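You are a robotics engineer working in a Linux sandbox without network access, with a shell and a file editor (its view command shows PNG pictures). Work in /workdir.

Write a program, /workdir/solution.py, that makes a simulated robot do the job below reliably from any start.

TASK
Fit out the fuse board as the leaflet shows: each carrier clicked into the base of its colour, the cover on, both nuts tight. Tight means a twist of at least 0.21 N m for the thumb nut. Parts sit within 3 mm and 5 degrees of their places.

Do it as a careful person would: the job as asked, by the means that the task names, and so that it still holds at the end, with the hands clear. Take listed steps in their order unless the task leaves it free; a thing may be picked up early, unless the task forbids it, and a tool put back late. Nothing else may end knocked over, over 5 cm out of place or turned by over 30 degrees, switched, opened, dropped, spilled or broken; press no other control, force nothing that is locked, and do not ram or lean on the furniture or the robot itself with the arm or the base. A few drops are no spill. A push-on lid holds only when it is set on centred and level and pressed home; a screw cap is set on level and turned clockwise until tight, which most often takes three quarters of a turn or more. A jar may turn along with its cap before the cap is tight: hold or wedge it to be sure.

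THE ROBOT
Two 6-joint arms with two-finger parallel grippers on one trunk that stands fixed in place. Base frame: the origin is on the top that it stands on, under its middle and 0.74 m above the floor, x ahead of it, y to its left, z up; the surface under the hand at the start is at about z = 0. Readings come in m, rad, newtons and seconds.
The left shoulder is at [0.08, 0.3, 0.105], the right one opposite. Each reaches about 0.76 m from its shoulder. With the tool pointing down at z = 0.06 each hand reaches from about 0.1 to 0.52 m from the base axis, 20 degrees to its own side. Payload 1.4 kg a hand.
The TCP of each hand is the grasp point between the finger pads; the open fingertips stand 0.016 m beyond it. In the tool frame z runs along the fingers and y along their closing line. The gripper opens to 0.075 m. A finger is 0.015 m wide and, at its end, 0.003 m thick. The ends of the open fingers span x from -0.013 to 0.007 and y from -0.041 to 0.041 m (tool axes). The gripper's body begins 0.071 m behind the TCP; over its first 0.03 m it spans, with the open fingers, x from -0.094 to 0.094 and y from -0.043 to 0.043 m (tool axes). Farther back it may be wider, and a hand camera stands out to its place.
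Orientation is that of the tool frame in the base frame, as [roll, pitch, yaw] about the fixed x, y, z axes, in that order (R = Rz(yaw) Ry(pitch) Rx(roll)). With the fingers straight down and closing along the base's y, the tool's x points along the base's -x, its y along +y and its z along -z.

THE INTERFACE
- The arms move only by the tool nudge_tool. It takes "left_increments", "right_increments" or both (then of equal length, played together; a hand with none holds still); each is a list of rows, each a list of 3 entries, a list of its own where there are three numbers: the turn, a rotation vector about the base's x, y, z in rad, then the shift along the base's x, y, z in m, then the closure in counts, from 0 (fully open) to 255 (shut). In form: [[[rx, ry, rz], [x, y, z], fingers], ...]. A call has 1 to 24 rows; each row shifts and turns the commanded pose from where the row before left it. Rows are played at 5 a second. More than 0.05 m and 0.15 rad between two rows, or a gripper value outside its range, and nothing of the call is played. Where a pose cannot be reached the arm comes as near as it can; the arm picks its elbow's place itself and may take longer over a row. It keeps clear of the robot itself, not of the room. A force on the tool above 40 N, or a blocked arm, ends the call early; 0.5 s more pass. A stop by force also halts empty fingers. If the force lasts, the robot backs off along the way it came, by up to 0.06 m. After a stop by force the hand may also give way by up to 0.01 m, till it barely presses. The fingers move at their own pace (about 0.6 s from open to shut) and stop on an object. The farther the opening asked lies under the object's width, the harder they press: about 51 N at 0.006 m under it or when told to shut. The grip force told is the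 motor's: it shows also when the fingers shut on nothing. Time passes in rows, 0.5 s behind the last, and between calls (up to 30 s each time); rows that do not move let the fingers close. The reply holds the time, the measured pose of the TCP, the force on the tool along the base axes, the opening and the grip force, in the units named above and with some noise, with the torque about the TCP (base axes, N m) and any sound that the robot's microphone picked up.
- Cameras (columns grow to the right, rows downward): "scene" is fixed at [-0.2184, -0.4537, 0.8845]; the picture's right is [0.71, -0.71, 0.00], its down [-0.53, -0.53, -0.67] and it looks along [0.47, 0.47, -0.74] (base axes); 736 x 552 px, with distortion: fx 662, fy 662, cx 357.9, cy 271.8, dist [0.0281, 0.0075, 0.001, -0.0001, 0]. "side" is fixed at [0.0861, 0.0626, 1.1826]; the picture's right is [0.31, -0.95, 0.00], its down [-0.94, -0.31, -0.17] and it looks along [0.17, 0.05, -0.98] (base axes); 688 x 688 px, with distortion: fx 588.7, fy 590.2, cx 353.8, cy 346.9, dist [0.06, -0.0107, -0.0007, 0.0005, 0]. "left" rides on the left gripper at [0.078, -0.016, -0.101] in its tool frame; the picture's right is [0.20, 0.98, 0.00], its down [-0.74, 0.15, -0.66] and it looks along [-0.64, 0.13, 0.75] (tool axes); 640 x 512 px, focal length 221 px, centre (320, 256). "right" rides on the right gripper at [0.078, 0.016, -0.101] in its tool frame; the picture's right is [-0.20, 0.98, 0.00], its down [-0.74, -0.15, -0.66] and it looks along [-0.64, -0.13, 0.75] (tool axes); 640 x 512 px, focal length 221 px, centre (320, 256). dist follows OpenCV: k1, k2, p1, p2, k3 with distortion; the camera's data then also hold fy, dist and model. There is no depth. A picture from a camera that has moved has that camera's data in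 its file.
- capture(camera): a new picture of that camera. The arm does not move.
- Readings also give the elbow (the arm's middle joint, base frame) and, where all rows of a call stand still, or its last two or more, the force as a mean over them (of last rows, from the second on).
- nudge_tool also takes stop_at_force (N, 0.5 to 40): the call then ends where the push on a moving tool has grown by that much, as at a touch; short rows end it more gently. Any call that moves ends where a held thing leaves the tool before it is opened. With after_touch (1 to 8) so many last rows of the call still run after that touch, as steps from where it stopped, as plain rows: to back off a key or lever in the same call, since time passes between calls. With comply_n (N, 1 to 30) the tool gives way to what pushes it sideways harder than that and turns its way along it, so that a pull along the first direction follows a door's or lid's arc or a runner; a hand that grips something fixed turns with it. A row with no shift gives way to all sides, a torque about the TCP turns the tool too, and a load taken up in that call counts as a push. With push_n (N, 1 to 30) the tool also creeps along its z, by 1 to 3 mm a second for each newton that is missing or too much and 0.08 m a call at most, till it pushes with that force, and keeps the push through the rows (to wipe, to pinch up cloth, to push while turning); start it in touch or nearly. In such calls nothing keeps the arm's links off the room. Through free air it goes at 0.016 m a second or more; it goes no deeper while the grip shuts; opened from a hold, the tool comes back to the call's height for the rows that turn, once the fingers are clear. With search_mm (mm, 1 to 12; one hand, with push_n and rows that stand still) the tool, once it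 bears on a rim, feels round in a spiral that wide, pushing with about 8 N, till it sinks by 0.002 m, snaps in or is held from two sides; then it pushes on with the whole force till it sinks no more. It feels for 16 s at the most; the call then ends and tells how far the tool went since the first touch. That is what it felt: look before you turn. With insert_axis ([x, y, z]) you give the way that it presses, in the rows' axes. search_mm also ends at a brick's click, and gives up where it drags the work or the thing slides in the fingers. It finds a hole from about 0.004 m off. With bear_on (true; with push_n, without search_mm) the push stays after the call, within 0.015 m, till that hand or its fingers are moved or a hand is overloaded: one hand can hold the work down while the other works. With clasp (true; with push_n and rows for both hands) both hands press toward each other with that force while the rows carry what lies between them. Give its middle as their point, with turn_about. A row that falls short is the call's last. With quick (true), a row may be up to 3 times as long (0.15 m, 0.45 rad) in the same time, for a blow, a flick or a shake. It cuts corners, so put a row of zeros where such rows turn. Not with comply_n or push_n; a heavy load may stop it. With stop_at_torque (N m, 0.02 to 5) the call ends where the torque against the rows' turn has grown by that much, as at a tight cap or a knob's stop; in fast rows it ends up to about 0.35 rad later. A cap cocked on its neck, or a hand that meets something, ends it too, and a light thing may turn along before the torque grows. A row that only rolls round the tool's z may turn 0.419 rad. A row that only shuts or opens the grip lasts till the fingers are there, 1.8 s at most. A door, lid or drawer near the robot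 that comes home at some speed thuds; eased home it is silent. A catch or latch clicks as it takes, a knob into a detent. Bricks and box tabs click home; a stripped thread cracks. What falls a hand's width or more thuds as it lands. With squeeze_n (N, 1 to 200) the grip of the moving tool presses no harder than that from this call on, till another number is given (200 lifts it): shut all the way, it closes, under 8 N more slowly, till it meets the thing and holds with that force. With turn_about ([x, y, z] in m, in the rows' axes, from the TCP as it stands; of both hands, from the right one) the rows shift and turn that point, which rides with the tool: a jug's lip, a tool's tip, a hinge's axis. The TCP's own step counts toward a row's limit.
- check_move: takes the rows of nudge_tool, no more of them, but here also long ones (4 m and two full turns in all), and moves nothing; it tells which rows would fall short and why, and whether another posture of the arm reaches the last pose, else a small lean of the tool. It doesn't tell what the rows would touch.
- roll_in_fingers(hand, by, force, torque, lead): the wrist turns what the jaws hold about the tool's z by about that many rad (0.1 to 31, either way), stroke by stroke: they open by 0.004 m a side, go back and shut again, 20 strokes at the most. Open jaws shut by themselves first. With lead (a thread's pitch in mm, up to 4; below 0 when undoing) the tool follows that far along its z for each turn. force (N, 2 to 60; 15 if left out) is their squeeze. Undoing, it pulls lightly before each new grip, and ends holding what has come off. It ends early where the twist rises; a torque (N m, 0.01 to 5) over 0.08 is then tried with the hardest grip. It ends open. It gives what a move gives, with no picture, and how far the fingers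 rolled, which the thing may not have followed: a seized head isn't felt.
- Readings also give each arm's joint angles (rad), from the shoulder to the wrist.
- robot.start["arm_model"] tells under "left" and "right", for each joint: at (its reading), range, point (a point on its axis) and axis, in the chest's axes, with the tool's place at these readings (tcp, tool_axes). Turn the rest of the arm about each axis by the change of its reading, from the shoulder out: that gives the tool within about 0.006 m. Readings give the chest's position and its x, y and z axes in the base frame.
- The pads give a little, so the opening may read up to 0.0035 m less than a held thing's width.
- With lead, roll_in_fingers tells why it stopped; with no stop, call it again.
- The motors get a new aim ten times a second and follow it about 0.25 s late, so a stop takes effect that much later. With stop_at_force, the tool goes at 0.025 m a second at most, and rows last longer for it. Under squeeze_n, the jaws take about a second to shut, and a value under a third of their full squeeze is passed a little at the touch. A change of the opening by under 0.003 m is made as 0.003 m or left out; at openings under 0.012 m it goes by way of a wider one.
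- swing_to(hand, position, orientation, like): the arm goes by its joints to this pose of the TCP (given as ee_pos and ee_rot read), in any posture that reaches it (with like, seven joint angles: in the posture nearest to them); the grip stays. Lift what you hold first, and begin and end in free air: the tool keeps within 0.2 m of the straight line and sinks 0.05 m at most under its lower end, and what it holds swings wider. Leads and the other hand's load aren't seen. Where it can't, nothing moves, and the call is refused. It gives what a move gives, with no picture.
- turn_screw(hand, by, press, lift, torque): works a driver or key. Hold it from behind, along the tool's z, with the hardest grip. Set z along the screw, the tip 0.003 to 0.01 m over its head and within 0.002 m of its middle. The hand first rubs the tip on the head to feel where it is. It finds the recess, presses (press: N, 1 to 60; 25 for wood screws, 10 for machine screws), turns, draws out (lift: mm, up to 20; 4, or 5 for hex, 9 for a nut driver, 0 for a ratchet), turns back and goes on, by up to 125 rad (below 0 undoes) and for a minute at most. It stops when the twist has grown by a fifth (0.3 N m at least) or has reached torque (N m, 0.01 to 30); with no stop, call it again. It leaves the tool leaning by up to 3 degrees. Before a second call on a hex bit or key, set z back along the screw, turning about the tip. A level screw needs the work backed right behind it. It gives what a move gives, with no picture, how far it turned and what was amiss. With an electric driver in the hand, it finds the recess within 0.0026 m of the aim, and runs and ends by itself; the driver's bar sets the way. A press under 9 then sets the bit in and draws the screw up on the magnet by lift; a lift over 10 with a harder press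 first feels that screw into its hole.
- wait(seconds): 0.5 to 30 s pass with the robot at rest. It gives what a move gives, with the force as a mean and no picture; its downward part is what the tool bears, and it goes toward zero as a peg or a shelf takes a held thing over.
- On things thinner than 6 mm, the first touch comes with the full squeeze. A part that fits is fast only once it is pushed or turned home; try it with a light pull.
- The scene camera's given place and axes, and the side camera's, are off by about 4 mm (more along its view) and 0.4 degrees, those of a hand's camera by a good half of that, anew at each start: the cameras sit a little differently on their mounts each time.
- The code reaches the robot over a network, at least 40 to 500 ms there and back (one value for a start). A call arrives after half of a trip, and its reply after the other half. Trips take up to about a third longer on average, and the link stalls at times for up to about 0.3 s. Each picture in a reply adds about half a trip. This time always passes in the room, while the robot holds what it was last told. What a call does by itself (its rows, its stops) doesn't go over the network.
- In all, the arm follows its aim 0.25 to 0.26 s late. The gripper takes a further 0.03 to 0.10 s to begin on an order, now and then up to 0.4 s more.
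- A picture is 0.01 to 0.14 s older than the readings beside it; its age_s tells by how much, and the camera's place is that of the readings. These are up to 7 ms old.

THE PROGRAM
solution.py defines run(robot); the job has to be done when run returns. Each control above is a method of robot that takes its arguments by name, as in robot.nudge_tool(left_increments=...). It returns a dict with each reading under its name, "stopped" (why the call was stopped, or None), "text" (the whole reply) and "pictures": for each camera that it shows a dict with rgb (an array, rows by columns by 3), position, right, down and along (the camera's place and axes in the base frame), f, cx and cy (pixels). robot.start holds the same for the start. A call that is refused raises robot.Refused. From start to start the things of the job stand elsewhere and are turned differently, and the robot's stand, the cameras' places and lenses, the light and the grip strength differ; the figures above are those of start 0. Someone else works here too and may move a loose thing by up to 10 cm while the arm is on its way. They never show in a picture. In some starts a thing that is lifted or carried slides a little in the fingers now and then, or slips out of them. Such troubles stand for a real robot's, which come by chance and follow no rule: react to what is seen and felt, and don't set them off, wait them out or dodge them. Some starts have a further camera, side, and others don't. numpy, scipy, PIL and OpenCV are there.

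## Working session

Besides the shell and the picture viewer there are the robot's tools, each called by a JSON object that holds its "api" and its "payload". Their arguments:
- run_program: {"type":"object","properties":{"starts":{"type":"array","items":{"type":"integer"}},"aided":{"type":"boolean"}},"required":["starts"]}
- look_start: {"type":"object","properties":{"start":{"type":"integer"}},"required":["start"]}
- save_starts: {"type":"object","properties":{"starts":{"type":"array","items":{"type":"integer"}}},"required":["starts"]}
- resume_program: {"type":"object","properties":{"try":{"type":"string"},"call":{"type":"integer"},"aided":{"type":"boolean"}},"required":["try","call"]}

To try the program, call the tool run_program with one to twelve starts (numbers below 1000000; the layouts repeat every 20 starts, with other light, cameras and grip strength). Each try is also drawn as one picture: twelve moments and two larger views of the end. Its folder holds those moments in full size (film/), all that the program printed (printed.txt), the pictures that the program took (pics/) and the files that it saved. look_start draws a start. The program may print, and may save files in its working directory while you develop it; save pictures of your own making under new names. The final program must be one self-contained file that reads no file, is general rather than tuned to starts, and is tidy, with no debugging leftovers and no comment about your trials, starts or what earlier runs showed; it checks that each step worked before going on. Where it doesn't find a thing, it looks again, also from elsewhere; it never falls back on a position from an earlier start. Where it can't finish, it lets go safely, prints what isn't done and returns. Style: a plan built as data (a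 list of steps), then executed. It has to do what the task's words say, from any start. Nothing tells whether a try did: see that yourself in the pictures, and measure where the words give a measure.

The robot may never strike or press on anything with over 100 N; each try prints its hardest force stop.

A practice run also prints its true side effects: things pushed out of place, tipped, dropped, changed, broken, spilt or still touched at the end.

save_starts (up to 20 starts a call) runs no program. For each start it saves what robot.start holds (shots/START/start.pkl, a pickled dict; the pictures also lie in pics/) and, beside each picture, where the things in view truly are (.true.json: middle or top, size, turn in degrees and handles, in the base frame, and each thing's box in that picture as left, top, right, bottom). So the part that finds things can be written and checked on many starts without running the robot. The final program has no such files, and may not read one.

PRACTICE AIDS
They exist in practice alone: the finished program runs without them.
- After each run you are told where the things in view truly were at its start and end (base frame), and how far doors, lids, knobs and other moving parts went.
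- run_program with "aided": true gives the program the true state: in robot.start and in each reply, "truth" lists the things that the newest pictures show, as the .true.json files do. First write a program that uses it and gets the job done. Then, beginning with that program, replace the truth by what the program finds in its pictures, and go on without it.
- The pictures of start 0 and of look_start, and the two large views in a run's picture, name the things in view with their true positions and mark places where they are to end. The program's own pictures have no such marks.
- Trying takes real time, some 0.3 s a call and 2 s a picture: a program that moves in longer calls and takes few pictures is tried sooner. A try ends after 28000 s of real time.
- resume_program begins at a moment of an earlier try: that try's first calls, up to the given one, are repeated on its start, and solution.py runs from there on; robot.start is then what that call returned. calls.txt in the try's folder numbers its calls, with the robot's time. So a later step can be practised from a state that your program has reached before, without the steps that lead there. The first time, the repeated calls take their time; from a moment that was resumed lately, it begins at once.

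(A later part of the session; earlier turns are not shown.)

```bash
cd /workdir/dev; cat src/c_* src/e_* src/f_*
```

```text
# ---------------------------------------------------------------------------- shapes of the things

@dataclass
class Shape:
    """What a thing looks like.

    An edge is its two ends and the normals of the two faces that meet there. A spot is a point
    and a weight: above zero where the thing has its colour, below zero where it has not.
    """
    edges: np.ndarray
    solids: np.ndarray = field(default_factory=lambda: NO_SOLIDS)
    colour: str = None
    spots: np.ndarray = None

    def __add__(self, other):
        return replace(self, edges=np.concatenate([self.edges, other.edges]), solids=join(self.solids, other.solids))

    def coloured(self):
        return self.spots[self.spots[:, 3] > 0, :3]

    def middle(self):
        """The middle of its colour; for one in patches, of the nearest patch."""
        mean = self.coloured.mean(0)
        far = norm(self.coloured - mean, axis=1)
        return mean if far.min() < 0.012 else self.coloured[far.argmin()]

    def painted(self, colour, inside, outside=np.zeros((0, 3))):
        spots = np.r_[np.c_[inside, np.ones(len(inside))], np.c_[outside, -np.ones(len(outside))]]
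        return replace(self, colour=colour, spots=spots)

    def at(self, pose):
        edges = self.edges @ pose[:3, :3].T
        edges[:, :2] += pose[:3, 3]
        return Shape(edges, moved(pose, self.solids))


NO_SHAPE = Shape(np.zeros((0, 4, 3)))


def corners(xs, ys):
    return np.array([(xs[1], ys[0]), (xs[1], ys[1]), (xs[0], ys[1]), (xs[0], ys[0])])


def circle(radius, sides=16):
    angles = np.arange(sides) * 2 * np.pi / sides
    return radius * np.c_[np.cos(angles), np.sin(angles)]


def marking(outline, z):
    """An outline drawn on a face that looks up."""
    up = (0, 0, 1)
    return Shape(np.array([((*a, z), (*b, z), up, up) for a, b in zip(outline, np.roll(outline, -1, 0))]))


def stack(outlines, zs):
    """A convex body through anticlockwise outlines at these heights."""
    rings = np.array([np.c_[outline, np.full(len(outline), z)] for outline, z in zip(outlines, zs)])
    ends = np.roll(rings, -1, 1)
    walls = np.cross((ends - rings)[:-1], np.diff(rings, axis=0))
    walls /= norm(walls, axis=2, keepdims=True)
    up = np.zeros_like(rings[:1]) + (0, 0, 1)
    level = np.stack([rings, ends, np.r_[-up, walls], np.r_[walls, up]], 2)
    rising = np.stack([rings[:-1], rings[1:], walls, np.roll(walls, 1, 1)], 2)
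    inner = min(outlines, key=np.ptp) * (0.75 if len(rings[0]) > 8 else 1)
    return Shape(np.r_[level, rising].reshape(-1, 4, 3), box(*zip(inner.min(0), inner.max(0)), (zs[0], zs[-1])))


def prism(outline, zs):
    return stack([outline] * 2, zs)


def block(xs, ys, zs):
    return prism(corners(xs, ys), zs)


# Bases and carriers: x runs along them, z points up once they are fitted, the origin is in the body's middle.
BASE_SIZE = np.array([0.0516, 0.0217, 0.0239])
CARRIER_SIZE = np.array([0.0478, 0.0218, 0.023])
BLADE_SIZE = np.array([0.003, 0.0092, 0.0134])
BLADE_XS = (-0.014, 0.014)


def slots():
    return sum((marking(corners(*centred(0.003, 0.010)) + (x, 0), BASE_SIZE[2] / 2) for x in BLADE_XS), NO_SHAPE)


def blades():
    outline, top = corners(*centred(*BLADE_SIZE[:2])), -CARRIER_SIZE[2] / 2
    blade = stack([outline * (0.5, 1), outline], (top - BLADE_SIZE[2], top))
    return sum((blade.at(shift(x)) for x in BLADE_XS), NO_SHAPE)


def lettering(xs, z):
    """Strokes across a label."""
    return Shape(np.array([((x, -0.004, z), (x, 0.004, z), (0, 0, 1), (0, 0, 1)) for x in xs]))


def body_shape(colour, size=np.array([0.0498, 0.0226, 0.0226])):
    """A plain block; by default, what a base and a carrier have in common."""
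    return block(*centred(*size)).painted(colour, skin(*centred(*size - 0.006), 0.009))


def base_shape(colour):
    return body_shape(colour, BASE_SIZE) + slots()


def carrier_shape(colour):
    outline, top, bevel = corners(*centred(*CARRIER_SIZE[:2])), CARRIER_SIZE[2] / 2, 0.003
    body = stack([outline, outline, outline - bevel * np.sign(outline)], (-top, top - bevel, top))
    return replace(body_shape(colour, CARRIER_SIZE - 0.001), edges=body.edges) + blades()


NUT_RADIUS = 0.015
NUT_HEIGHT = 0.016


def nut_shape(colour):
    """A knurled disc on a collar."""
    top = NUT_HEIGHT / 2
    knurl = stack([circle(NUT_RADIUS - bevel, 24) for bevel in (0, 0, 0.001)], (-0.0028, top - 0.001, top))
    knurl.solids = join(*[moved(turn('z', angle * DEG), knurl.solids) for angle in (0, 30, 60)])
    shape = knurl + prism(circle(0.009), (-top, -0.0028)) + marking(circle(0.0036, 10), top)
    ring, others = np.r_[circle(0.008, 8), circle(0.012, 12)], np.r_[circle(0.0005, 3), circle(0.021, 15)]
    return shape.painted(colour, np.c_[ring, np.full(20, top)], np.c_[others, np.full(18, top)])


# The cover and the holder: the origin is under the middle, x runs along the cover.
HOOD = (-0.15, 0.15), (-0.037, 0.037), (0, 0.046)
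HANDLE = (-0.0294, 0.0294), (-0.0077, 0.0077), (0.046, 0.0636)
HOLE_X = 0.132


def cover_shape(colour):
    """The hood is clear, so all of its rim shows; its top edges are rounded."""
    rim = block(*HOOD[:2], (0, 0.0079)) + marking(corners(*np.add(HOOD[:2], (0.0031, -0.0031))), 0.0079)
    hood = block(*np.add(HOOD[:2], (0.0003, -0.0003)), (0.0079, 0.0448))
    shape = block(*HANDLE) + Shape(np.r_[rim.edges, hood.edges[4:]])
    level = 0.059, 0.059
    around = skin(*np.add(HANDLE[:2], (-0.016, 0.016)), level, 0.008)
    beside = distances(around, box(*HANDLE)) > 0.012
    return shape.painted(colour, skin(*np.add(HANDLE[:2], (0.003, -0.003)), level, 0.005), around[beside])


def holder_shape(colour):
    shape, top = block(*centred(0.14, 0.1495), (0, 0.02)), 0.02
    holes = list(itertools.product((-0.046, 0, 0.046), (-0.041, 0.041)))
    for hole in holes:
        shape += marking(corners(*centred(0.0122, 0.035)) + hole, top)
    inside = [(x, y + along, top) for x, y in holes for along in (-0.012, 0, 0.012)]
    outside = [(x + across, y, top) for x, y in holes for across in (-0.016, 0.016)] + [(x, 0, top) for x, _ in holes]
    return shape.painted(colour, np.array(inside), np.array(outside))


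# The board: its origin is on the table, under the middle of the row of pockets.
COLOURS = ('red', 'white', 'yellow', 'green', 'black', 'blue')
POCKET_PITCH = 0.039
POCKET_SIZE = (0.0523, 0.0231)
POCKET_DEPTH = 0.010
PANEL_TOP = 0.041
PANEL = (-0.1022, 0.048), (-0.1597, 0.1597), (0.0115, PANEL_TOP)
PLATE = (-0.1221, 0.0667), (-0.1795, 0.1795), (0, 0.0115)
LEGEND = (-0.0796, -0.0431), (-0.1251, 0.1251)
BAR = (-0.095, -0.0835), (-0.0595, 0.0595), (PANEL_TOP, 0.0483)
STUDS = shift(0.0007, 0.132), shift(0.0007, -0.132)
POST_TOP = 0.085
STUD_TOP = 0.106


def pocket_y(colour):
    return (2.5 - COLOURS.index(colour)) * POCKET_PITCH


def board_shape():
    shape = marking(corners(*LEGEND), PANEL_TOP + 0.001) + block(*PANEL) + block(*PLATE)
    shape.solids = join(shape.solids, box(*BAR))
    for colour in COLOURS:
        shape += marking(corners(*centred(*POCKET_SIZE)) + (0, pocket_y(colour)), PANEL_TOP)
    for stud in STUDS:
        shape += (prism(circle(0.007), (PANEL_TOP, POST_TOP)) + prism(circle(0.0028), (POST_TOP, STUD_TOP))).at(stud)
    level = PANEL_TOP, PANEL_TOP
    around = skin(np.add(LEGEND[0], (-0.016, 0.008)), np.add(LEGEND[1], (-0.02, 0.02)), level, 0.008)
    beside = distances(around, box(*LEGEND, (0, 1))) > 0.003
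    return shape.painted('white', skin(*np.add(LEGEND, (0.003, -0.003)), level, 0.008), around[beside])


BOARD = board_shape()


def bench_solids():
    """What is kept clear of, in the board's frame: the leaflet, the cartons beside it and the bench's bounds."""
    leaflet = moved(shift(0.088) @ turn('y', 28 * DEG), box((0, 0.3), (-0.192, 0.238), (-0.01, 0.315)))
    cartons = box((0.05, 0.3), (0.27, 0.62), (0, 0.092)), box((0.04, 0.3), (-0.63, -0.278), (0, 0.092))
    bounds = box((0.3, 1), (-1, 1), (0, 1)), box((-1, 1), (-1, -0.67), (0, 1)), box((-1, 1), (0.85, 1.5), (0, 1))
    return join(leaflet, *cartons, *bounds)


@dataclass(eq=False)
class Kind:
    """A kind of thing: its shape, the boxes that hold it, and the marks that tell it and its top from others."""
    name: str
    shape: callable
    boxes: list
    marks: Shape = None

    def __post_init__(self):
        self.shape = functools.cache(self.shape)
        self.solids = join(*[box(*bounds) for bounds in self.boxes])
        self.points = np.concatenate([skin(*bounds, max(0.012, bounds[0][1] / 8)) for bounds in self.boxes])

    def balls(self, pose):
        return np.c_[put(pose, self.points), np.zeros(len(self.points))]


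BASE = Kind('base', base_shape, [centred(*BASE_SIZE)], slots() + slots() + lettering((-0.002, 0.002), BASE_SIZE[2] / 2))
CARRIER = Kind('carrier', carrier_shape, [centred(*CARRIER_SIZE), ((-0.0153, 0.0153), (-0.005, 0.005), (-0.0255, 0))],
               blades() + lettering(np.linspace(-0.014, 0.014, 6), CARRIER_SIZE[2] / 2))
BODY = Kind('base or carrier', body_shape, [centred(0.0498, 0.0226, 0.0226)])
NUT = Kind('nut', nut_shape, [centred(1.8 * NUT_RADIUS, 1.8 * NUT_RADIUS, NUT_HEIGHT)])
COVER = Kind('cover', cover_shape, [HOOD, HANDLE])
HOLDER = Kind('holder', holder_shape, [centred(0.14, 0.15) + [(0, 0.02)]])

# ---------------------------------------------------------------------------- where the hands truly are

class Calibration:
    """A Kalman filter on the board's place and on how far each hand lies from its readings.

    The board is the landmark. An arm has lasting errors (joint zeros, sag under its weight, the tool's
    seat) and passing ones (joints, tool) that fade as it moves on.
    """
    ARM = np.r_[[1.4 * DEG] * 6, [0.15 * DEG] * 4, [2.5 * MM] * 3, [0.5 * DEG] * 3,
                [0.2 * DEG] * 6, [0.6 * MM] * 3, [0.1 * DEG] * 3]
    PASSING = np.arange(len(ARM)) >= 16
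    FADING_TRAVEL = 0.8
    NUDGE = 1e-6

    def __init__(self):
        self.board_guess = None
        self.prior = np.r_[25 * MM, 25 * MM, 3 * DEG, self.ARM, self.ARM]
        self.state = np.zeros(len(self.prior))
        self.covariance = np.diag(self.prior ** 2)
        self.rows = {side: 3 + k * len(self.ARM) + np.arange(len(self.ARM)) for k, side in enumerate((1, -1))}
        self.posture = {1: np.zeros(6), -1: np.zeros(6)}

    def board(self, state=None):
        x, y, yaw = (self.state if state is None else state)[..., :3].T
        return self.board_guess @ shift(x, y) @ turn('z', yaw)

    def fading(self, side, q):
        travel = norm(q - self.posture[side], axis=-1, keepdims=True)
        return np.where(self.PASSING, np.exp(-travel / self.FADING_TRAVEL), 1)

    def errors(self, side, q, state=None):
        """What the true joint angles have beyond these readings, and the tool's pose on its seat."""
        errors = (self.state if state is None else state)[..., self.rows[side]] * self.fading(side, q)
        zeros, sag, seat, joints, tool = np.split(errors, (6, 10, 16, 22), -1)
        bent = (sag + 0.12 * DEG) @ np.eye(6)[1:5] * (weight_torques(side, q) - (0, 6, 5, 0, 0, 0))
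        return zeros + bent + joints, twist(seat + tool)

    def hand(self, side, q, state=None):
        """The true pose of the tool at these joint readings."""
        offsets, seat = self.errors(side, q, state)
        return tool_pose(side, q + offsets) @ seat

    def readings_for(self, side, goal):
        """The joint readings at which the tool truly has this pose; NaN where there are none."""
        q = joints_for(side, goal)
        for _ in range(3):
            offsets, seat = self.errors(side, np.where(np.isfinite(q), q, self.posture[side]))
            q = joints_for(side, goal @ inv(seat)) - offsets
        return q

    def arrive(self, side, q):
        kept = np.ones(len(self.state))
        kept[self.rows[side]] = self.fading(side, q)
        self.state = self.state * kept
        self.covariance = self.covariance * np.outer(kept, kept) + np.diag(self.prior ** 2 * (1 - kept ** 2))
        self.posture[side] = q

    def nudged(self):
        """The state with each entry in turn a little greater, for finding slopes."""
        return self.state + self.NUDGE * np.eye(len(self.state))

    def correct(self, slopes, weight, pull):
        """Take in a measurement that has these slopes, given as its normal equations."""
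        gain = self.covariance @ slopes.T @ inv(np.eye(len(pull)) + weight @ slopes @ self.covariance @ slopes.T)
        self.state = self.state + gain @ pull
        self.covariance = self.covariance - gain @ weight @ slopes @ self.covariance
        self.covariance = (self.covariance + self.covariance.T) / 2

    def learn_level(self, side, q, point):
        """A point that was seen here may lie on the bench; if that is likely, correct the filter by it."""
        seen, noise = put(inv(self.hand(side, q)), point), 2 * MM
        slopes = (put(self.hand(side, q, self.nudged()), seen)[None, :, 2] - point[2]) / self.NUDGE
        if point[2] ** 2 < 2.5 ** 2 * (slopes @ self.covariance @ slopes.T + noise ** 2):
            self.correct(slopes, np.eye(1) / noise ** 2, -point[2:] / noise ** 2)

    def learn(self, side, q, view, shape, solids):
        """Find the board in a hand's picture and correct the filter; tells whether it was found."""
        self.arrive(side, q)
        board, hand = self.board(), self.hand(side, q)
        mount = inv(hand) @ view.pose
        slopes = untwist(inv(board) @ hand @ inv(self.hand(side, q, self.nudged())) @ self.board(self.nudged())).T / self.NUDGE
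        expected = slopes @ self.covariance @ slopes.T
        for widened in (1.5, 1.0, 2.5):
            found = fit(view, shape, board, widened * np.linalg.cholesky(expected), solids)
            if found.count < 150:
                return False
            if found.support > 0.68:
                break
        else:
            return False
        self.correct(slopes, found.weight, found.weight @ untwist(inv(board) @ found.pose) + found.pull)
        view.pose = self.hand(side, q) @ mount
        return True


# ---------------------------------------------------------------------------- moving an arm

class Trouble(Exception):
    """A step went wrong; it may be tried again."""


def read_pose(reply, name):
    pose = shift(*reply[f'{name}_ee_pos'])
    pose[:3, :3] = Rotation.from_euler('xyz', reply[f'{name}_ee_rot']).as_matrix()
    return pose


class Arm:
    """One arm. Goals are true poses; the aim is what the motors were last told, which friction keeps ahead."""
    BACKLASH = np.array([0.14, 0, 0, 0, 0.08, 0.06]) * DEG
    FRICTION = np.array([0.35, 0.58, 0.52, 0.55, 0.5, 0.36]) * DEG
    STICKING = 0.17 * DEG
    STIFFNESS = np.array([80, 80, 80, 10, 10, 10])

    def __init__(self, robot, name, calibration):
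        self.robot, self.name, self.side, self.calibration = robot, name, SIDES[name], calibration
        self.reply = robot.start
        self.aim, self.aim_known = read_pose(self.reply, name), False
        self.mount = inv(self.aim) @ camera_pose(robot.start['pictures'][name])
        self.q = joints_for(self.side, self.aim)
        self.parked = posture(self.side, -10 * DEG, 0.2, 0.2, 22 * DEG)
        self.told, self.drag, self.bias = np.array([self.q, np.zeros(6)]), np.zeros(6), np.zeros(6)
        self.closure = self.tries = 0
        self.load = self.hold = self.held_by = None
        self.heard = ''

    @property
    def pose(self):
        return self.calibration.hand(self.side, self.q)

    @property
    def opening(self):
        return self.reply[f'{self.name}_width']

    def solids(self, q=None):
        q = self.q if q is None else q
        offsets, seat = self.calibration.errors(self.side, q)
        return arm_solids(self.side, q + offsets, self.opening, seat)

    def load_balls(self):
        return self.load.kind.balls(self.hold) if self.load else NO_BALLS

    def call(self, control, **arguments):
        self.reply = getattr(self.robot, control)(**arguments)
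        self.heard += self.reply['text']
        motors = joints_for(self.side, read_pose(self.reply, self.name))
        self.q = np.clip(self.q, motors - self.BACKLASH, motors + self.BACKLASH)
        self.carry_load()
        return self.reply

    def carry_load(self):
        if self.load:
            self.load.pose = self.pose @ self.hold

    def find_aim(self):
        """After a stop the aim is only roughly known: set it anew, to where the hand is."""
        if not self.aim_known:
            try:
                here = read_pose(self.reply, self.name)
                self.call('swing_to', hand=self.name, position=list(self.reply[f'{self.name}_ee_pos']),
                          orientation=list(self.reply[f'{self.name}_ee_rot']),
                          like=list(self.reply[f'{self.name}_joint angles']))
                self.aim, self.aim_known = here, True
            except self.robot.Refused:
                pass

    def send(self, aims, **options):
        """Play these aims as rows; tells whether all of them were played."""
        rows, previous = [], self.aim
        for aim in aims:
            step = aim[:3, 3] - previous[:3, 3]
            spin = Rotation.from_matrix(aim[:3, :3] @ previous[:3, :3].T).as_rotvec()
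            count = int(max(norm(step) / 0.048, norm(spin) / 0.145)) + 1
            rows += [[list(spin / count), list(step / count), self.closure]] * count
            previous = aim
        for first in range(0, len(rows), 24):
            reply = self.call('nudge_tool', **{f'{self.name}_increments': rows[first:first + 24]}, **options)
            if reply['stopped'] or 'out of reach' in reply['text']:
                self.aim, self.aim_known = read_pose(reply, self.name), False
                return False
        self.aim = previous
        if 'push_n' in options or 'comply_n' in options:
            self.aim, self.aim_known = read_pose(self.reply, self.name), False
        return True

    def follow(self, path, leans=np.zeros((1, 6)), **options):
        """Go through these joint readings, each joint's aim ahead by its friction, and by its lean if it is to push."""
        if not np.isfinite(path).all():
            raise Trouble('a pose is out of reach')
        aims, self.told = [], np.array([path[-1], leans[-1]])
        for q, step in zip(path + leans, np.diff(path, axis=0, prepend=[self.q])):
            self.drag = np.clip(self.drag + step / self.STICKING, -1, 1)
            aims.append(np.clip(q + self.bias + self.drag * self.FRICTION, LOWEST - 0.1, HIGHEST + 0.02))
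        return self.send(tool_pose(self.side, np.array(aims)), **options)

    def straight_to(self, goal, pace):
        """The joint readings on a straight way, by so much a row at the most."""
        distance, angle = gap(self.pose, goal)
        return self.calibration.readings_for(self.side, line(self.pose, goal, int(max(distance, angle / 4) / pace) + 1))

    def run_free(self, path, **options):
        """Follow a path where nothing should be in the way, and learn from where it ends."""
        if not self.follow(path, **options):
            raise Trouble(f'the {self.name} hand was stopped')
        self.bias = np.clip(self.bias + 0.2 * (path[-1] - self.q), -DEG, DEG)

    def move(self, goal, pace=0.02, **options):
        self.run_free(self.straight_to(goal, pace), **options)

    def glide(self, goal):
        """Go to these joint readings by the joints, easing off and in."""
        tips = tool_pose(self.side, np.linspace(self.q, goal, 9))
        distance, angle = (steps.sum() for steps in gap(tips[:-1], tips[1:]))
        count = min(int(max(distance / 0.03, angle / 0.09, abs(goal - self.q).max() / 0.09)) + 2, 48)
        shares = (1 - np.cos(np.arange(1, count + 1) * np.pi / count)) / 2
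        self.bias *= 0.3
        self.run_free(self.q + shares[:, None] * (goal - self.q))

    def lift(self, height):
        """Go straight up, as far as that is within reach."""
        path = self.straight_to(shift(z=height) @ self.pose, 0.008)
        self.run_free(np.r_[[self.q], path[slack(path) > -0.02]])

    def settle(self, goal, within=1.2 * MM, tries=3):
        for _ in range(tries):
            distance, angle = gap(self.pose, goal)
            if distance < within and angle < 8 * within:
                break
            self.move(goal, pace=0.008)

    def press(self, stages, **options):
        """Use the soft joints as a spring. A stage is a pose, the force to push with, its point, and so many rows."""
        rows = [self.told]
        for goal, force, point, count in stages:
            q = self.calibration.readings_for(self.side, goal)
            links = link_poses(self.side, q)
            lean = joint_torques(links, put(links[-1] @ inv(goal), point), force) / self.STIFFNESS
            rows += list(np.linspace(rows[-1], (q, lean), count + 1)[1:])
        return self.follow(*np.swapaxes(rows[1:], 0, 1), **options)

    def relax(self):
        """Stop pushing, and stay."""
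        self.find_aim()
        self.drag *= 0
        self.follow(np.array([self.q]))

    def grip(self, opening, force=None):
        """Open to this width or, with a force, close on what lies between the fingers."""
        self.closure = int(np.clip(round(255 * (1 - opening / FULL_OPENING)), 0, 255))
        self.send([self.aim], squeeze_n=force or 200)

    def view_from(self, pose, opening, picture=None):
        """What the hand's camera takes in with the tool at this pose."""
        own_solids = moved(inv(self.mount), grown(hand_solids(opening), 2 * MM))
        return View(picture or self.robot.start['pictures'][self.name], pose @ self.mount, own_solids)

    def picture(self):
        return self.view_from(self.pose, self.opening, self.robot.capture(camera=self.name)['pictures'][self.name])
```

```bash
cd /workdir/dev; cat src/g_* src/h_* src/i_*
```

```text
# ---------------------------------------------------------------------------- finding things

def grid(xs, ys, step):
    x, y = np.meshgrid(np.arange(*xs, step), np.arange(*ys, step))
    return np.c_[x.ravel(), y.ravel(), np.zeros(x.size)]


def likely_poses(view, shape, places, turns, solids, apart, count):
    """The poses that lay the shape's spots best on its colour: its coloured middle over one of the
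    places, turned in one of these ways. They come with their ratings, the best first."""
    spots = shape.spots[np.random.default_rng(0).permutation(len(shape.spots))[:120]]
    inside = spots[:, 3] > 0
    weights = np.where(inside, 1 / inside.sum(), -1 / max((~inside).sum(), 1))
    middles = put(turns, shape.middle)
    colour = cv2.GaussianBlur(view.colour_maps[shape.colour], (0, 0), 1.0)
    raised = places + (0, 0, middles[:, 2].mean())
    coloured = sample(cv2.dilate(colour, None), view.pixels(raised)) > 0.5
    places = places[coloured][view.shows(raised[coloured], solids)]
    if not len(places):
        return []
    poses = shift(*(places[:, None] - middles * (1, 1, 0)).T) @ turns[:, None]
    ratings = np.array([sample(colour, view.project(put(inv(view.pose) @ row, spots[:, :3]))) @ weights for row in poses])
    best_turn, best = ratings.argmax(0), ratings.max(0)
    found = []
    while len(found) < count and best.max() > 0.25:
        k = best.argmax()
        found.append((best[k], poses[best_turn[k], k]))
        best[norm(places - places[k], axis=1) < apart] = 0
    return found


def find_board(view, solids):
    """The board's likeliest fit in a picture, wherever it stands before the robot."""
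    turns = turn('z', np.arange(-45, 46, 3) * DEG)
    guesses = likely_poses(view, BOARD, grid((0.2, 0.7), (-0.5, 0.5), 0.008), turns, solids, 0.03, 6)
    fits = [fit(view, BOARD, pose, spread(10, (2, 2, 3)), solids) for _, pose in guesses]
    return max(fits, key=lambda found: found.support * min(found.count, 200) * found.colour, default=Fit(np.eye(4)))


QUARTER_TURNS = turn('x', np.arange(4) * 90 * DEG)


def mark_votes(view, pose, solids):
    """How well a picture bears out that a block is a base or a carrier, at each quarter turn about its length."""
    votes = np.zeros((2, 4))
    for (row, kind), quarters in itertools.product(enumerate((BASE, CARRIER)), range(4)):
        shape = kind.shape(None)
        found = fit(view, shape, pose @ QUARTER_TURNS[quarters], spread(1.5, 1.5), solids, search=False)
        marks = trace(view, replace(kind.marks, solids=shape.solids), found.pose, solids)
        if len(marks.points):
            offsets, strength = view.nearest_edges(marks.pixels, marks.normals, 1.5)
            votes[row, quarters] = (np.clip(strength / 0.18, 0, 1) * np.exp(-offsets ** 2) - 0.35).sum()
    return votes


@dataclass(eq=False)
class Thing:
    """A thing on the bench, with the clarity and the eye of the picture that its pose is from."""
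    kind: Kind
    colour: str
    pose: np.ndarray
    clarity: float = 0.0
    eye: np.ndarray = None
    votes: np.ndarray = field(default_factory=lambda: np.zeros((2, 4)))
    taken_for: Kind = None
    loose: bool = True

    def __str__(self):
        return f'{self.colour} {self.kind.name}' if self.is_block else self.kind.name

    @property
    def is_block(self):
        return self.colour in COLOURS

    @property
    def shape(self):
        return self.kind.shape(self.colour)

    @property
    def solids(self):
        return moved(self.pose, self.kind.solids)

    @property
    def middle(self):
        return put(self.pose, self.shape.middle)

    @property
    def foot(self):
        """The point under its origin at the level of its lowest face."""
        return self.pose[:3, 3] + (0, 0, (self.kind.points @ self.pose[2, :3].round()).min())

    def clarity_in(self, view, solids):
        shown = view.shows(put(self.pose, self.shape.coloured), solids).mean()
        return shown ** 3 * 0.2 / max(norm(self.middle - view.pose[:3, 3]), 0.2)

    def fit_in(self, view, solids, across_mm, up_mm, tilt_deg, turn_deg, shape=None):
        doubt = spread((across_mm, across_mm, up_mm), (tilt_deg, tilt_deg, 0.01 if self.kind is NUT else turn_deg))
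        return fit(view, shape or self.shape, self.pose, respread(doubt, shift(*-self.pose[:3, 3]) @ self.pose), solids)

    def chances(self):
        """For a block, its votes with what is usual: a base mostly stands and a carrier mostly lies."""
        ups = (self.pose @ QUARTER_TURNS)[:, 2, 2]
        return self.votes + 4 * np.array([ups > 0.7, abs(ups) < 0.7])

    def lead_as(self, kind):
        as_base, as_carrier = self.chances().max(1)
        return (as_base - as_carrier) * {BASE: 1, CARRIER: -1}.get(kind, 0)

    @property
    def lead(self):
        return np.diff(np.sort(self.chances().ravel()))[-1] if self.is_block else np.inf

    def decide(self):
        chances = self.chances() + 1000 * np.array([[self.taken_for is BASE], [self.taken_for is CARRIER]])
        row, quarters = np.unravel_index(chances.argmax(), (2, 4))
        self.kind, self.pose = (BASE, CARRIER)[row], self.pose @ QUARTER_TURNS[quarters]
        self.votes = np.roll(self.votes, -quarters, 1)

    def seen_at(self, pose, view, solids):
        """Take in a sighting: its pose unless a clearer one is known, and what it tells of a block's kind."""
        if self.is_block:
            alike = pose @ np.r_[QUARTER_TURNS, turn('z', np.pi) @ QUARTER_TURNS]
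            pose = alike[gap(self.pose, alike)[1].argmin()]
        clarity = replace(self, pose=pose).clarity_in(view, solids)
        if clarity > 0.8 * self.clarity or norm(pose[:3, 3] - self.pose[:3, 3]) > 0.015 / clarity:
            self.pose, self.clarity, self.eye = pose, clarity, view.pose[:3, 3]
        if self.is_block and self.lead < 25:
            self.votes = self.votes + mark_votes(view, pose, solids)
            self.decide()


def convincing(found, kind, expected=False):
    """Whether a fit is good enough; where a thing is expected, shade and glare may take the colour from it."""
    support, count, colour, support_if_expected = {
        NUT: (0.5, 18, 0.4, 0.5), COVER: (0.68, 200, 0.4, 0.52), HOLDER: (0.7, 100, 0.5, 0.7)}.get(kind, (0.58, 25, 0.5, 0.58))
    by_edges = expected and found.support > support_if_expected
    return found.count > count and (by_edges or found.support > support and found.colour > colour)


def sightings(view, wanted, places, solids):
    """The things of these kinds and colours that a picture shows, resting on these places."""
    found, things, eye = [], [], view.pose[:3, 3]
    for kind, colour in wanted:
        rest = shift(z=-kind.points[:, 2].min())
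        turns = rest[None] if kind is NUT else turn('z', np.arange(0, 180, 10) * DEG) @ rest
        for rating, pose in likely_poses(view, kind.shape(colour), places, turns, solids, 0.025, 9 if kind is COVER else 4):
            thing = Thing(kind, colour, pose)
            if rating > 0.38 and thing.clarity_in(view, solids) > 0.25:
                laid = thing.fit_in(view, solids, 4, 1.8, 0.7, 6)
                if convincing(laid, kind):
                    found.append((laid.support + 0.5 * laid.colour, replace(thing, pose=laid.pose)))
    for _, thing in sorted(found, key=lambda sighting: -sighting[0]):
        behind = eye + 1.2 * (thing.middle - eye)
        if not hidden(eye, behind[None], grown(join(*[other.solids for other in things]), 0.003))[0]:
            things.append(thing)
    return things


# ---------------------------------------------------------------------------- the bench as it is known

class World:
    """The arms, the board and the things that have been seen; it knows where there is room."""
    BEFORE_LOOKING = join(box((0.13, 1), (-1, 1), (0, 0.07)), box((0.52, 1), (-1, 1), (0, 1)))
    BODY_ROOM = 0.018
    TRAVEL_ROOMS = 0.025, 0.016, 0.01

    def __init__(self, robot):
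        self.robot = robot
        self.calibration = Calibration()
        self.arms = [Arm(robot, name, self.calibration) for name in SIDES]
        self.things, self.eyes, self.lost_at, self.fitted = [], [], [], {}
        self.unseen = self.BEFORE_LOOKING[:1]
        self.random = np.random.default_rng(0)

    @property
    def board(self):
        return self.calibration.board()

    def other(self, arm):
        return self.arms[self.arms[0] is arm]

    def fixed_solids(self):
        if self.calibration.board_guess is None:
            return self.BEFORE_LOOKING
        return moved(self.board, join(BOARD.solids, bench_solids()))

    def thing_solids(self, without=()):
        return join(*[thing.solids for thing in self.things if thing not in without])

    def scenery(self, arm, without=()):
        """All that an arm could run into, but for the arms, its own load and the table."""
        plate, column = foot_solids(-arm.side)
        robot = join([plate], grown(join([column], MAST), self.BODY_ROOM))
        return join(self.fixed_solids(), self.unseen, self.thing_solids([arm.load, *without]), robot)

    def obstacles(self, arm, without=(), other_q=None):
        return join(self.scenery(arm, without), self.other(arm).solids(other_q))

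    def screens(self, arm, without=()):
        """What may hide something from a hand's camera, but for the board and the hand itself."""
        other = self.other(arm)
        return join(moved(self.board, bench_solids()), self.thing_solids(without), MAST, foot_solids(1), foot_solids(-1),
                    grown(other.solids(), -0.002))

    def resting_places(self):
        """Points on the bench and on the holder where a loose thing may lie."""
        bench = grid((-0.02, 0.75), self.board[1, 3] + np.array([-0.64, 0.64]), 0.005)
        bench = bench[distances(put(inv(self.board), bench), box(*PANEL[:2], (-1, 1))) > 0]
        on_holder = [put(thing.pose, grid(*HOLDER.boxes[0][:2], 0.005) + (0, 0, HOLDER.boxes[0][2][1]))
                     for thing in self.things if thing.kind is HOLDER]
        return np.concatenate([bench, *on_holder])

    def is_complete(self):
        """Whether all things of the job are known."""
        colours = [thing.colour for thing in self.things]
        return {'cream', 'dark'} <= set(colours) and all(colours.count(colour) >= 2 for colour in (*COLOURS, 'brass'))

    def notice(self, view, screens):
        """Bring the list of things up to date with a picture: the big ones first, as they hide small ones."""
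        eye = view.pose[:3, 3]
        self.eyes.append(eye)
        for wanted in ([(HOLDER, 'dark'), (COVER, 'cream')], [(NUT, 'brass')] + [(BODY, colour) for colour in COLOURS]):
            sought = [thing for thing in self.things if thing.loose and thing.colour in [colour for _, colour in wanted]]
            firm = [thing.solids for thing in self.things
                    if not thing.loose or thing.kind in (HOLDER, COVER) and thing not in sought]
            solids = join(screens, moved(self.board, BOARD.solids), *firm)
            places = self.resting_places()
            seen = [self.enter(sighting, view, solids)
                    for sighting in sightings(view, wanted, places[norm(places - eye, axis=1) < 0.6], solids)]
            for thing in sought:
                if thing not in seen and thing in self.things:
                    self.miss(thing, view, join(solids, self.thing_solids([thing])))

    def enter(self, sighting, view, solids):
        """List a sighting, as a thing that is known already or as a new one."""
        single = sighting.kind in (COVER, HOLDER)
        rivals = [thing for thing in self.things if thing.loose and (
            thing.kind is sighting.kind if single else norm(thing.middle - sighting.middle) < 0.028)]
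        thing = next((thing for thing in rivals if thing.colour == sighting.colour), sighting)
        thing.seen_at(sighting.pose, view, solids)
        if thing is sighting and any(rival.clarity > thing.clarity for rival in rivals):
            return None
        self.things = [thing] + [other for other in self.things if other not in rivals and not (
            single and other.loose and hidden(other.eye, other.middle[None], thing.solids)[0])]
        return thing

    def miss(self, thing, view, solids):
        """A picture that should show a thing does not: doubt it if its edges are gone, strike it out if its colour is too."""
        clarity = thing.clarity_in(view, solids)
        around = thing.middle + np.c_[circle(0.03, 8), np.zeros(8)]
        if clarity > min(0.5, 0.7 * thing.clarity) and view.shows(around).all():
            found = thing.fit_in(view, solids, 4, 2, 1, 4)
            if found.support < 0.72:
                thing.clarity *= 0.7
                if found.colour < 0.3 or thing.clarity < 0.2:
                    self.things.remove(thing)

    def lose(self, thing):
        """Strike out a thing that is gone, and note where to look for it first."""
        if thing in self.things:
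            self.things.remove(thing)
        self.lost_at = [thing.middle * (1, 1, 0) + (0, 0, 0.03)] * 3

    def room(self, arm, q, solids, opening, load=NO_BALLS):
        """How near the arm, its hand and the balls of a load come to anything, at these joint readings."""
        offsets, seat = self.calibration.errors(arm.side, q)
        links = link_poses(arm.side, q + offsets)
        hand = put_balls(links[-1] @ seat, np.r_[hand_balls(arm.side, round(opening / MM)), load])
        balls = np.concatenate([hand, arm_balls(arm.side, q + offsets)], -2)
        return np.minimum.reduce([clearance(balls, join(solids, TABLE)), clearance(hand, foot_solids(arm.side)),
                                  clearance(put_balls(inv(links[1]), hand), UPPER_ARM)])

    def route(self, arm, goal, solids, wanted_room):
        """Postures to pass on the way to these joint readings: the shortest free way among random ones, if any."""
        def room(q):
            return self.room(arm, q, solids, arm.opening, arm.load_balls())

        def free(a, b):
            path = np.linspace(a, b, int(abs(b - a).max() / 0.04) + 3)
            tips = tool_pose(arm.side, path)[:, :3, 3]
            needed = [end_room - MM + 10 * wanted_room * norm(tips - tip, axis=1) for end_room, tip in zip(end_rooms, end_tips)]
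            needed = np.minimum(np.minimum(*needed), wanted_room)
            return all((room(path[k::3]) >= needed[k::3]).all() for k in (1, 2, 0))

        ends = np.array([arm.q, goal])
        end_rooms, end_tips = room(ends), tool_pose(arm.side, ends)[:, :3, 3]
        if free(*ends):
            return [goal]
        rises = shift(z=np.array([[0.025], [0.05], [0.08], [0.12]]))
        tools = tool_pose(arm.side, np.linspace(*ends, 4))
        raised = joints_for(arm.side, np.r_[rises @ tools, tools @ inv(rises)]).reshape(-1, 6)
        scattered = self.random.uniform(ends.min(0), ends.max(0), (80, 6)) + self.random.normal(0, 0.25, (80, 6))
        scattered[::2, 1:4] = self.random.normal((-0.1, 1.6, 1.1), 0.25, (40, 3))
        stops = np.r_[raised, scattered, self.random.normal(ends, 0.2, (30, 2, 6)).reshape(-1, 6)]
        stops = stops[slack(stops) > 0.03]
        stops = np.r_[ends, stops[room(stops) > 0.6 * wanted_room]]
        places = np.c_[stops, 8 * tool_pose(arm.side, stops)[:, :3, 3]]
        cost, checked = norm(places[:, None] - places, axis=2) + 0.5, set()
        for _ in range(200):
            way, before = [0], dijkstra(cost, indices=1, return_predecessors=True)[1]
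            while way[-1] != 1 and before[way[-1]] >= 0:
                way.append(before[way[-1]])
            if way[-1] != 1:
                break
            for leg in zip(way, way[1:]):
                if leg not in checked and not free(*stops[list(leg)]):
                    cost[leg] = cost[leg[::-1]] = np.inf
                    break
                checked.add(leg)
            else:
                return list(stops[way[1:]])
        return []

    def travel(self, arm, goal):
        """Take an arm, and what it holds, through free air to these joint readings."""
        if slack(goal) < -0.02:
            raise Trouble('a pose is out of reach')
        arm.find_aim()
        routes = (self.route(arm, goal, self.obstacles(arm), room) for room in self.TRAVEL_ROOMS)
        stops = next(filter(None, routes), None)
        if not stops:
            raise Trouble('there is no free way')
        for stop in stops:
            arm.glide(stop)


# ---------------------------------------------------------------------------- looking around

class Scout:
    """Takes the hands' cameras to where they see what is wanted, and tells the world what they saw."""

    def __init__(self, world):
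        self.world = world

    def park(self, arm):
        self.world.travel(arm, arm.parked)

    def bring(self, arm, q):
        """Take one arm to these readings, once the other one is out of its way."""
        other = self.world.other(arm)
        if abs(other.q - other.parked).max() > 0.1:
            self.park(other)
        self.world.travel(arm, q)

    def glance(self, arm):
        """Take a picture and, if it shows the board, learn from it where the hand is."""
        world, view = self.world, arm.picture()
        view.board_found = world.calibration.learn(arm.side, arm.q, view, BOARD, world.screens(arm))
        arm.carry_load()
        return view

    def look(self, arm):
        view = self.glance(arm)
        self.world.notice(view, self.world.screens(arm, without=self.world.things))
        return view

    def hiding(self, arm, thing):
        """All that may hide a thing from a hand's camera, but for the hand itself."""
        return join(self.world.screens(arm, without=[thing]), moved(self.world.board, BOARD.solids))

    def inspect(self, arm, thing):
        """From close by, find just how a loose thing lies (it may stand on its blades or lean), and what is around it."""
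        world, view = self.world, self.glance(arm)
        solids, ray = self.hiding(arm, thing), thing.middle - view.pose[:3, 3]
        ray[2] = min(ray[2], -0.4 * norm(ray))
        shape = (BODY if thing.is_block else thing.kind).shape(thing.colour)
        guesses = (0, 2, 0), (0.003, 9, 0.06), (0.012, 2, 0.04), (-0.012, 2, 0.04)
        fits = [(replace(thing, pose=along(ray * rise / ray[2]) @ thing.pose).fit_in(view, solids, 6, 5, tilt, 5, shape), doubt)
                for rise, tilt, doubt in guesses[:4 if thing.is_block else 2]]
        found = max(fits, key=lambda offer: offer[0].support + 0.3 * max(offer[0].colour, 0) - offer[1])[0]
        seen = convincing(found, thing.kind, expected=thing.kind is COVER)
        if seen:
            if abs(found.pose[2, 3] - thing.pose[2, 3]) > 0.008:
                thing.votes = np.zeros((2, 4))
            thing.clarity = 0
            thing.seen_at(found.pose, view, solids)
            level, leaning = (replace(thing, pose=pose).fit_in(view, solids, 3, 3, tilt, 2)
                              for pose, tilt in ((levelled(thing.pose), 1.5), (thing.pose, 5)))
            thing.pose = (leaning if leaning.support > level.support + 0.06 else level).pose
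            if abs(thing.pose[2, :3]).max() > np.cos(5 * DEG):
                hand = arm.pose
                world.calibration.learn_level(arm.side, arm.q, thing.foot)
                thing.pose, view.pose = arm.pose @ inv(hand) @ [thing.pose, view.pose]
            thing.clarity, thing.loose = 1.3, False
        else:
            world.lose(thing)
        world.notice(view, world.screens(arm, without=world.things))
        thing.loose = True
        if not seen:
            raise Trouble(f'the {thing} is not where it was')

    def locate(self, view, thing, solids, mm=2.0, degrees=1.5):
        """Refine the pose of a thing that is known about this well; tells whether the picture shows it there."""
        found = thing.fit_in(view, solids, mm, mm, degrees, degrees)
        seen = convincing(found, thing.kind, expected=not thing.loose or thing.kind is COVER)
        if seen:
            thing.pose = found.pose
        return seen or thing.kind is not COVER and found.colour > 0.4

    def measure_hold(self, arm, view):
        """See how the load sits in the fingers: it can have slid along them, but not across."""
        thing, grip = arm.load, arm.held_by
        hold = twist(untwist(arm.hold @ grip.tool) * (1, 0, 1, 0, 1, 0)) @ inv(grip.tool)
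        solids, best = self.hiding(arm, thing), (0, None)
        for mm, degrees, liking in ((0.8, 0.5, 0.09), (2.5, 1.5, 0.03), (7, 7, 0)):
            doubt = respread(spread((mm, min(mm, 1.5), mm), (0.6, degrees, 0.6)), hold)
            found = fit(view, thing.shape, arm.pose @ hold, doubt, solids, search=mm > 1)
            if convincing(found, thing.kind, expected=True):
                best = max(best, (found.support + 0.3 * max(found.colour, 0) + liking, found.pose), key=first)
        if not best[0]:
            raise Trouble(f'the {thing} is not seen in the hand')
        arm.hold = inv(arm.pose) @ best[1]
        arm.carry_load()

    def find(self, kind, colour):
        """The loose thing of this kind and colour; if none is known for sure, the bench is looked over again."""
        def alike():
            return [thing for thing in self.world.things if thing.loose and thing.colour == colour]

        def enough():
            return len(alike()) > (kind is BASE) or any(thing.lead_as(kind) > 8 for thing in alike())

        while self.world.lost_at and not enough():
            with contextlib.suppress(Trouble):
                self.look_at(self.world.lost_at.pop() + np.c_[circle(0.06, 8), np.zeros(8)], 0.24)
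        for _ in range(3):
            if not enough():
                self.survey(enough)
        if not alike():
            raise Trouble(f'no {colour} {kind.name} was found')
        best = max(alike(), key=lambda thing: thing.lead_as(kind) + thing.clarity)
        for thing in alike():
            if thing.is_block:
                thing.taken_for = kind if thing is best else None
                thing.decide()
        return best

    def lock_on(self):
        """Find the board, and from it where each hand truly is."""
        world = self.world
        for arm in world.arms:
            arm.grip(0.004)
            self.park(arm)
        for swing, arm in itertools.product((40, 20, 60, 0), world.arms):
            self.bring(arm, posture(arm.side, swing * DEG, 0.27, 0.2, 30 * DEG))
            found = find_board(arm.picture(), world.other(arm).solids())
            if found.support > 0.7 and found.count > 300 and found.colour > 0.55:
                world.calibration.board_guess = shift(*found.pose[:2, 3]) @ turn('z', heading(found.pose))
                break
        else:
            raise Trouble('the board was not found')
        for arm in (arm, world.other(arm)):
            found = 0
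            for distance in (0.34, 0.3, 0.26, 0.36, 0.3, 0.26, 0.3):
                if found < 3:
                    found += self.look_at(put(world.board, skin(*LEGEND, (0.045, 0.045), 0.05)), distance, [arm]).board_found
            if not found:
                raise Trouble(f'the {arm.name} hand does not see the board')

    def look_at(self, points, distance, arms=None, subject=None):
        """Take a picture of these points from about this far, and from elsewhere than the last ones."""
        world, middle, offers = self.world, points.mean(0), []
        for arm in arms or world.arms:
            count, random = 600, world.random
            outward = np.arctan2(middle[1] - arm.side * SHOULDER[1], middle[0] - SHOULDER[0])
            tools = tool_down(outward + random.normal(0, 35 * DEG, count), random.uniform(-20, 55, count) * DEG)
            tools = tools @ turn('x', random.normal(0, 8 * DEG, count))
            ahead = np.c_[-random.uniform(0.05, 0.35, count), random.normal(0, 0.2, count), np.ones(count)]
            sights = np.einsum('nij,nj->ni', tools[:, :3, :3], ahead / norm(ahead, axis=1, keepdims=True))
            eyes = middle - sights * distance * random.uniform(0.9, 1.3, (count, 1))
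            tools[:, :3, 3] = eyes - put(tools, arm.mount[:3, 3])
            q = world.calibration.readings_for(arm.side, tools)
            novelty = norm(eyes[:, None] - np.reshape([np.ones(3)] + world.eyes[-4:], (-1, 3)), axis=2).min(1)
            merit = (ramp(novelty, 0, 0.5 * distance) - sights[:, 2] - 1.5 * norm(eyes - middle, axis=1) / distance
                     - 0.08 * norm(q - arm.q, axis=1))
            offers += [(merit[k], arm, q[k], tools[k]) for k in np.flatnonzero(slack(q) > 0.08)]
        screens = join(world.fixed_solids(), world.thing_solids([subject]))
        screens = screens[[distances(points, solid[None]).min() > 0 for solid in screens]]
        for _, arm, q, tool in sorted(offers, key=lambda offer: -offer[0]):
            if (arm.view_from(tool, arm.opening).shows(points, screens).mean() > 0.7
                    and world.room(arm, q, world.obstacles(arm, other_q=world.other(arm).parked), arm.opening) > 0.02):
                self.bring(arm, q)
                return self.look(arm)
        raise Trouble('there is no place to look from')

    def survey(self, enough=lambda: False):
        """Look over the bench, view by view, till all of it has been seen well or enough has been found."""
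        world, fixed = self.world, self.world.fixed_solids()
        for arm in world.arms:
            self.park(arm)
            arm.grip(0.004)
        places = grid((0.02, 0.7), (-0.72, 0.72), 0.03) + (0, 0, 0.02)
        places = places[(distances(places, join(fixed, MAST)) > 0.005) & (abs(places[:, 1] - world.board[1, 3]) < 0.62)]
        offers = []
        for arm in world.arms:
            swing, reach, pitch = world.random.uniform((-100 * DEG, 0.15, 5 * DEG), (100 * DEG, 0.4, 40 * DEG), (120, 3)).T
            q = posture(arm.side, swing, reach, world.random.uniform(0.14, 0.22, 120), pitch)
            q = q[slack(q) > 0.05]
            obstacles = world.obstacles(arm, other_q=world.other(arm).parked)
            for q in q[world.room(arm, q, obstacles, arm.opening) > 0.03]:
                view = arm.view_from(world.calibration.hand(arm.side, q), arm.opening)
                sights = view.pose[:3, 3] - places
                far = norm(sights, axis=1)
                seen = view.shows(places, join(fixed, MAST, foot_solids(arm.side))) & view.shows(places + (0, 0, 0.03))
                offers.append((arm, q, seen * ramp(far, 0.55, 0.3) * ramp(sights[:, 2] / far, 0.45, 0.75)))
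        wanted, chosen = np.full(len(places), 1.5), []
        while len(chosen) < 20:
            arm, q, sight = max(offers, key=lambda offer: np.minimum(offer[2], wanted) @ wanted)
            if np.minimum(sight, wanted) @ wanted < 4:
                break
            wanted = np.maximum(wanted - sight, 0)
            chosen.append((arm, q))
        for arm, q in sorted(chosen, key=lambda offer: (offer[0].side, offer[1][0])):
            if enough():
                break
            self.bring(arm, q)
            self.look(arm)
        world.unseen = NO_SOLIDS
```

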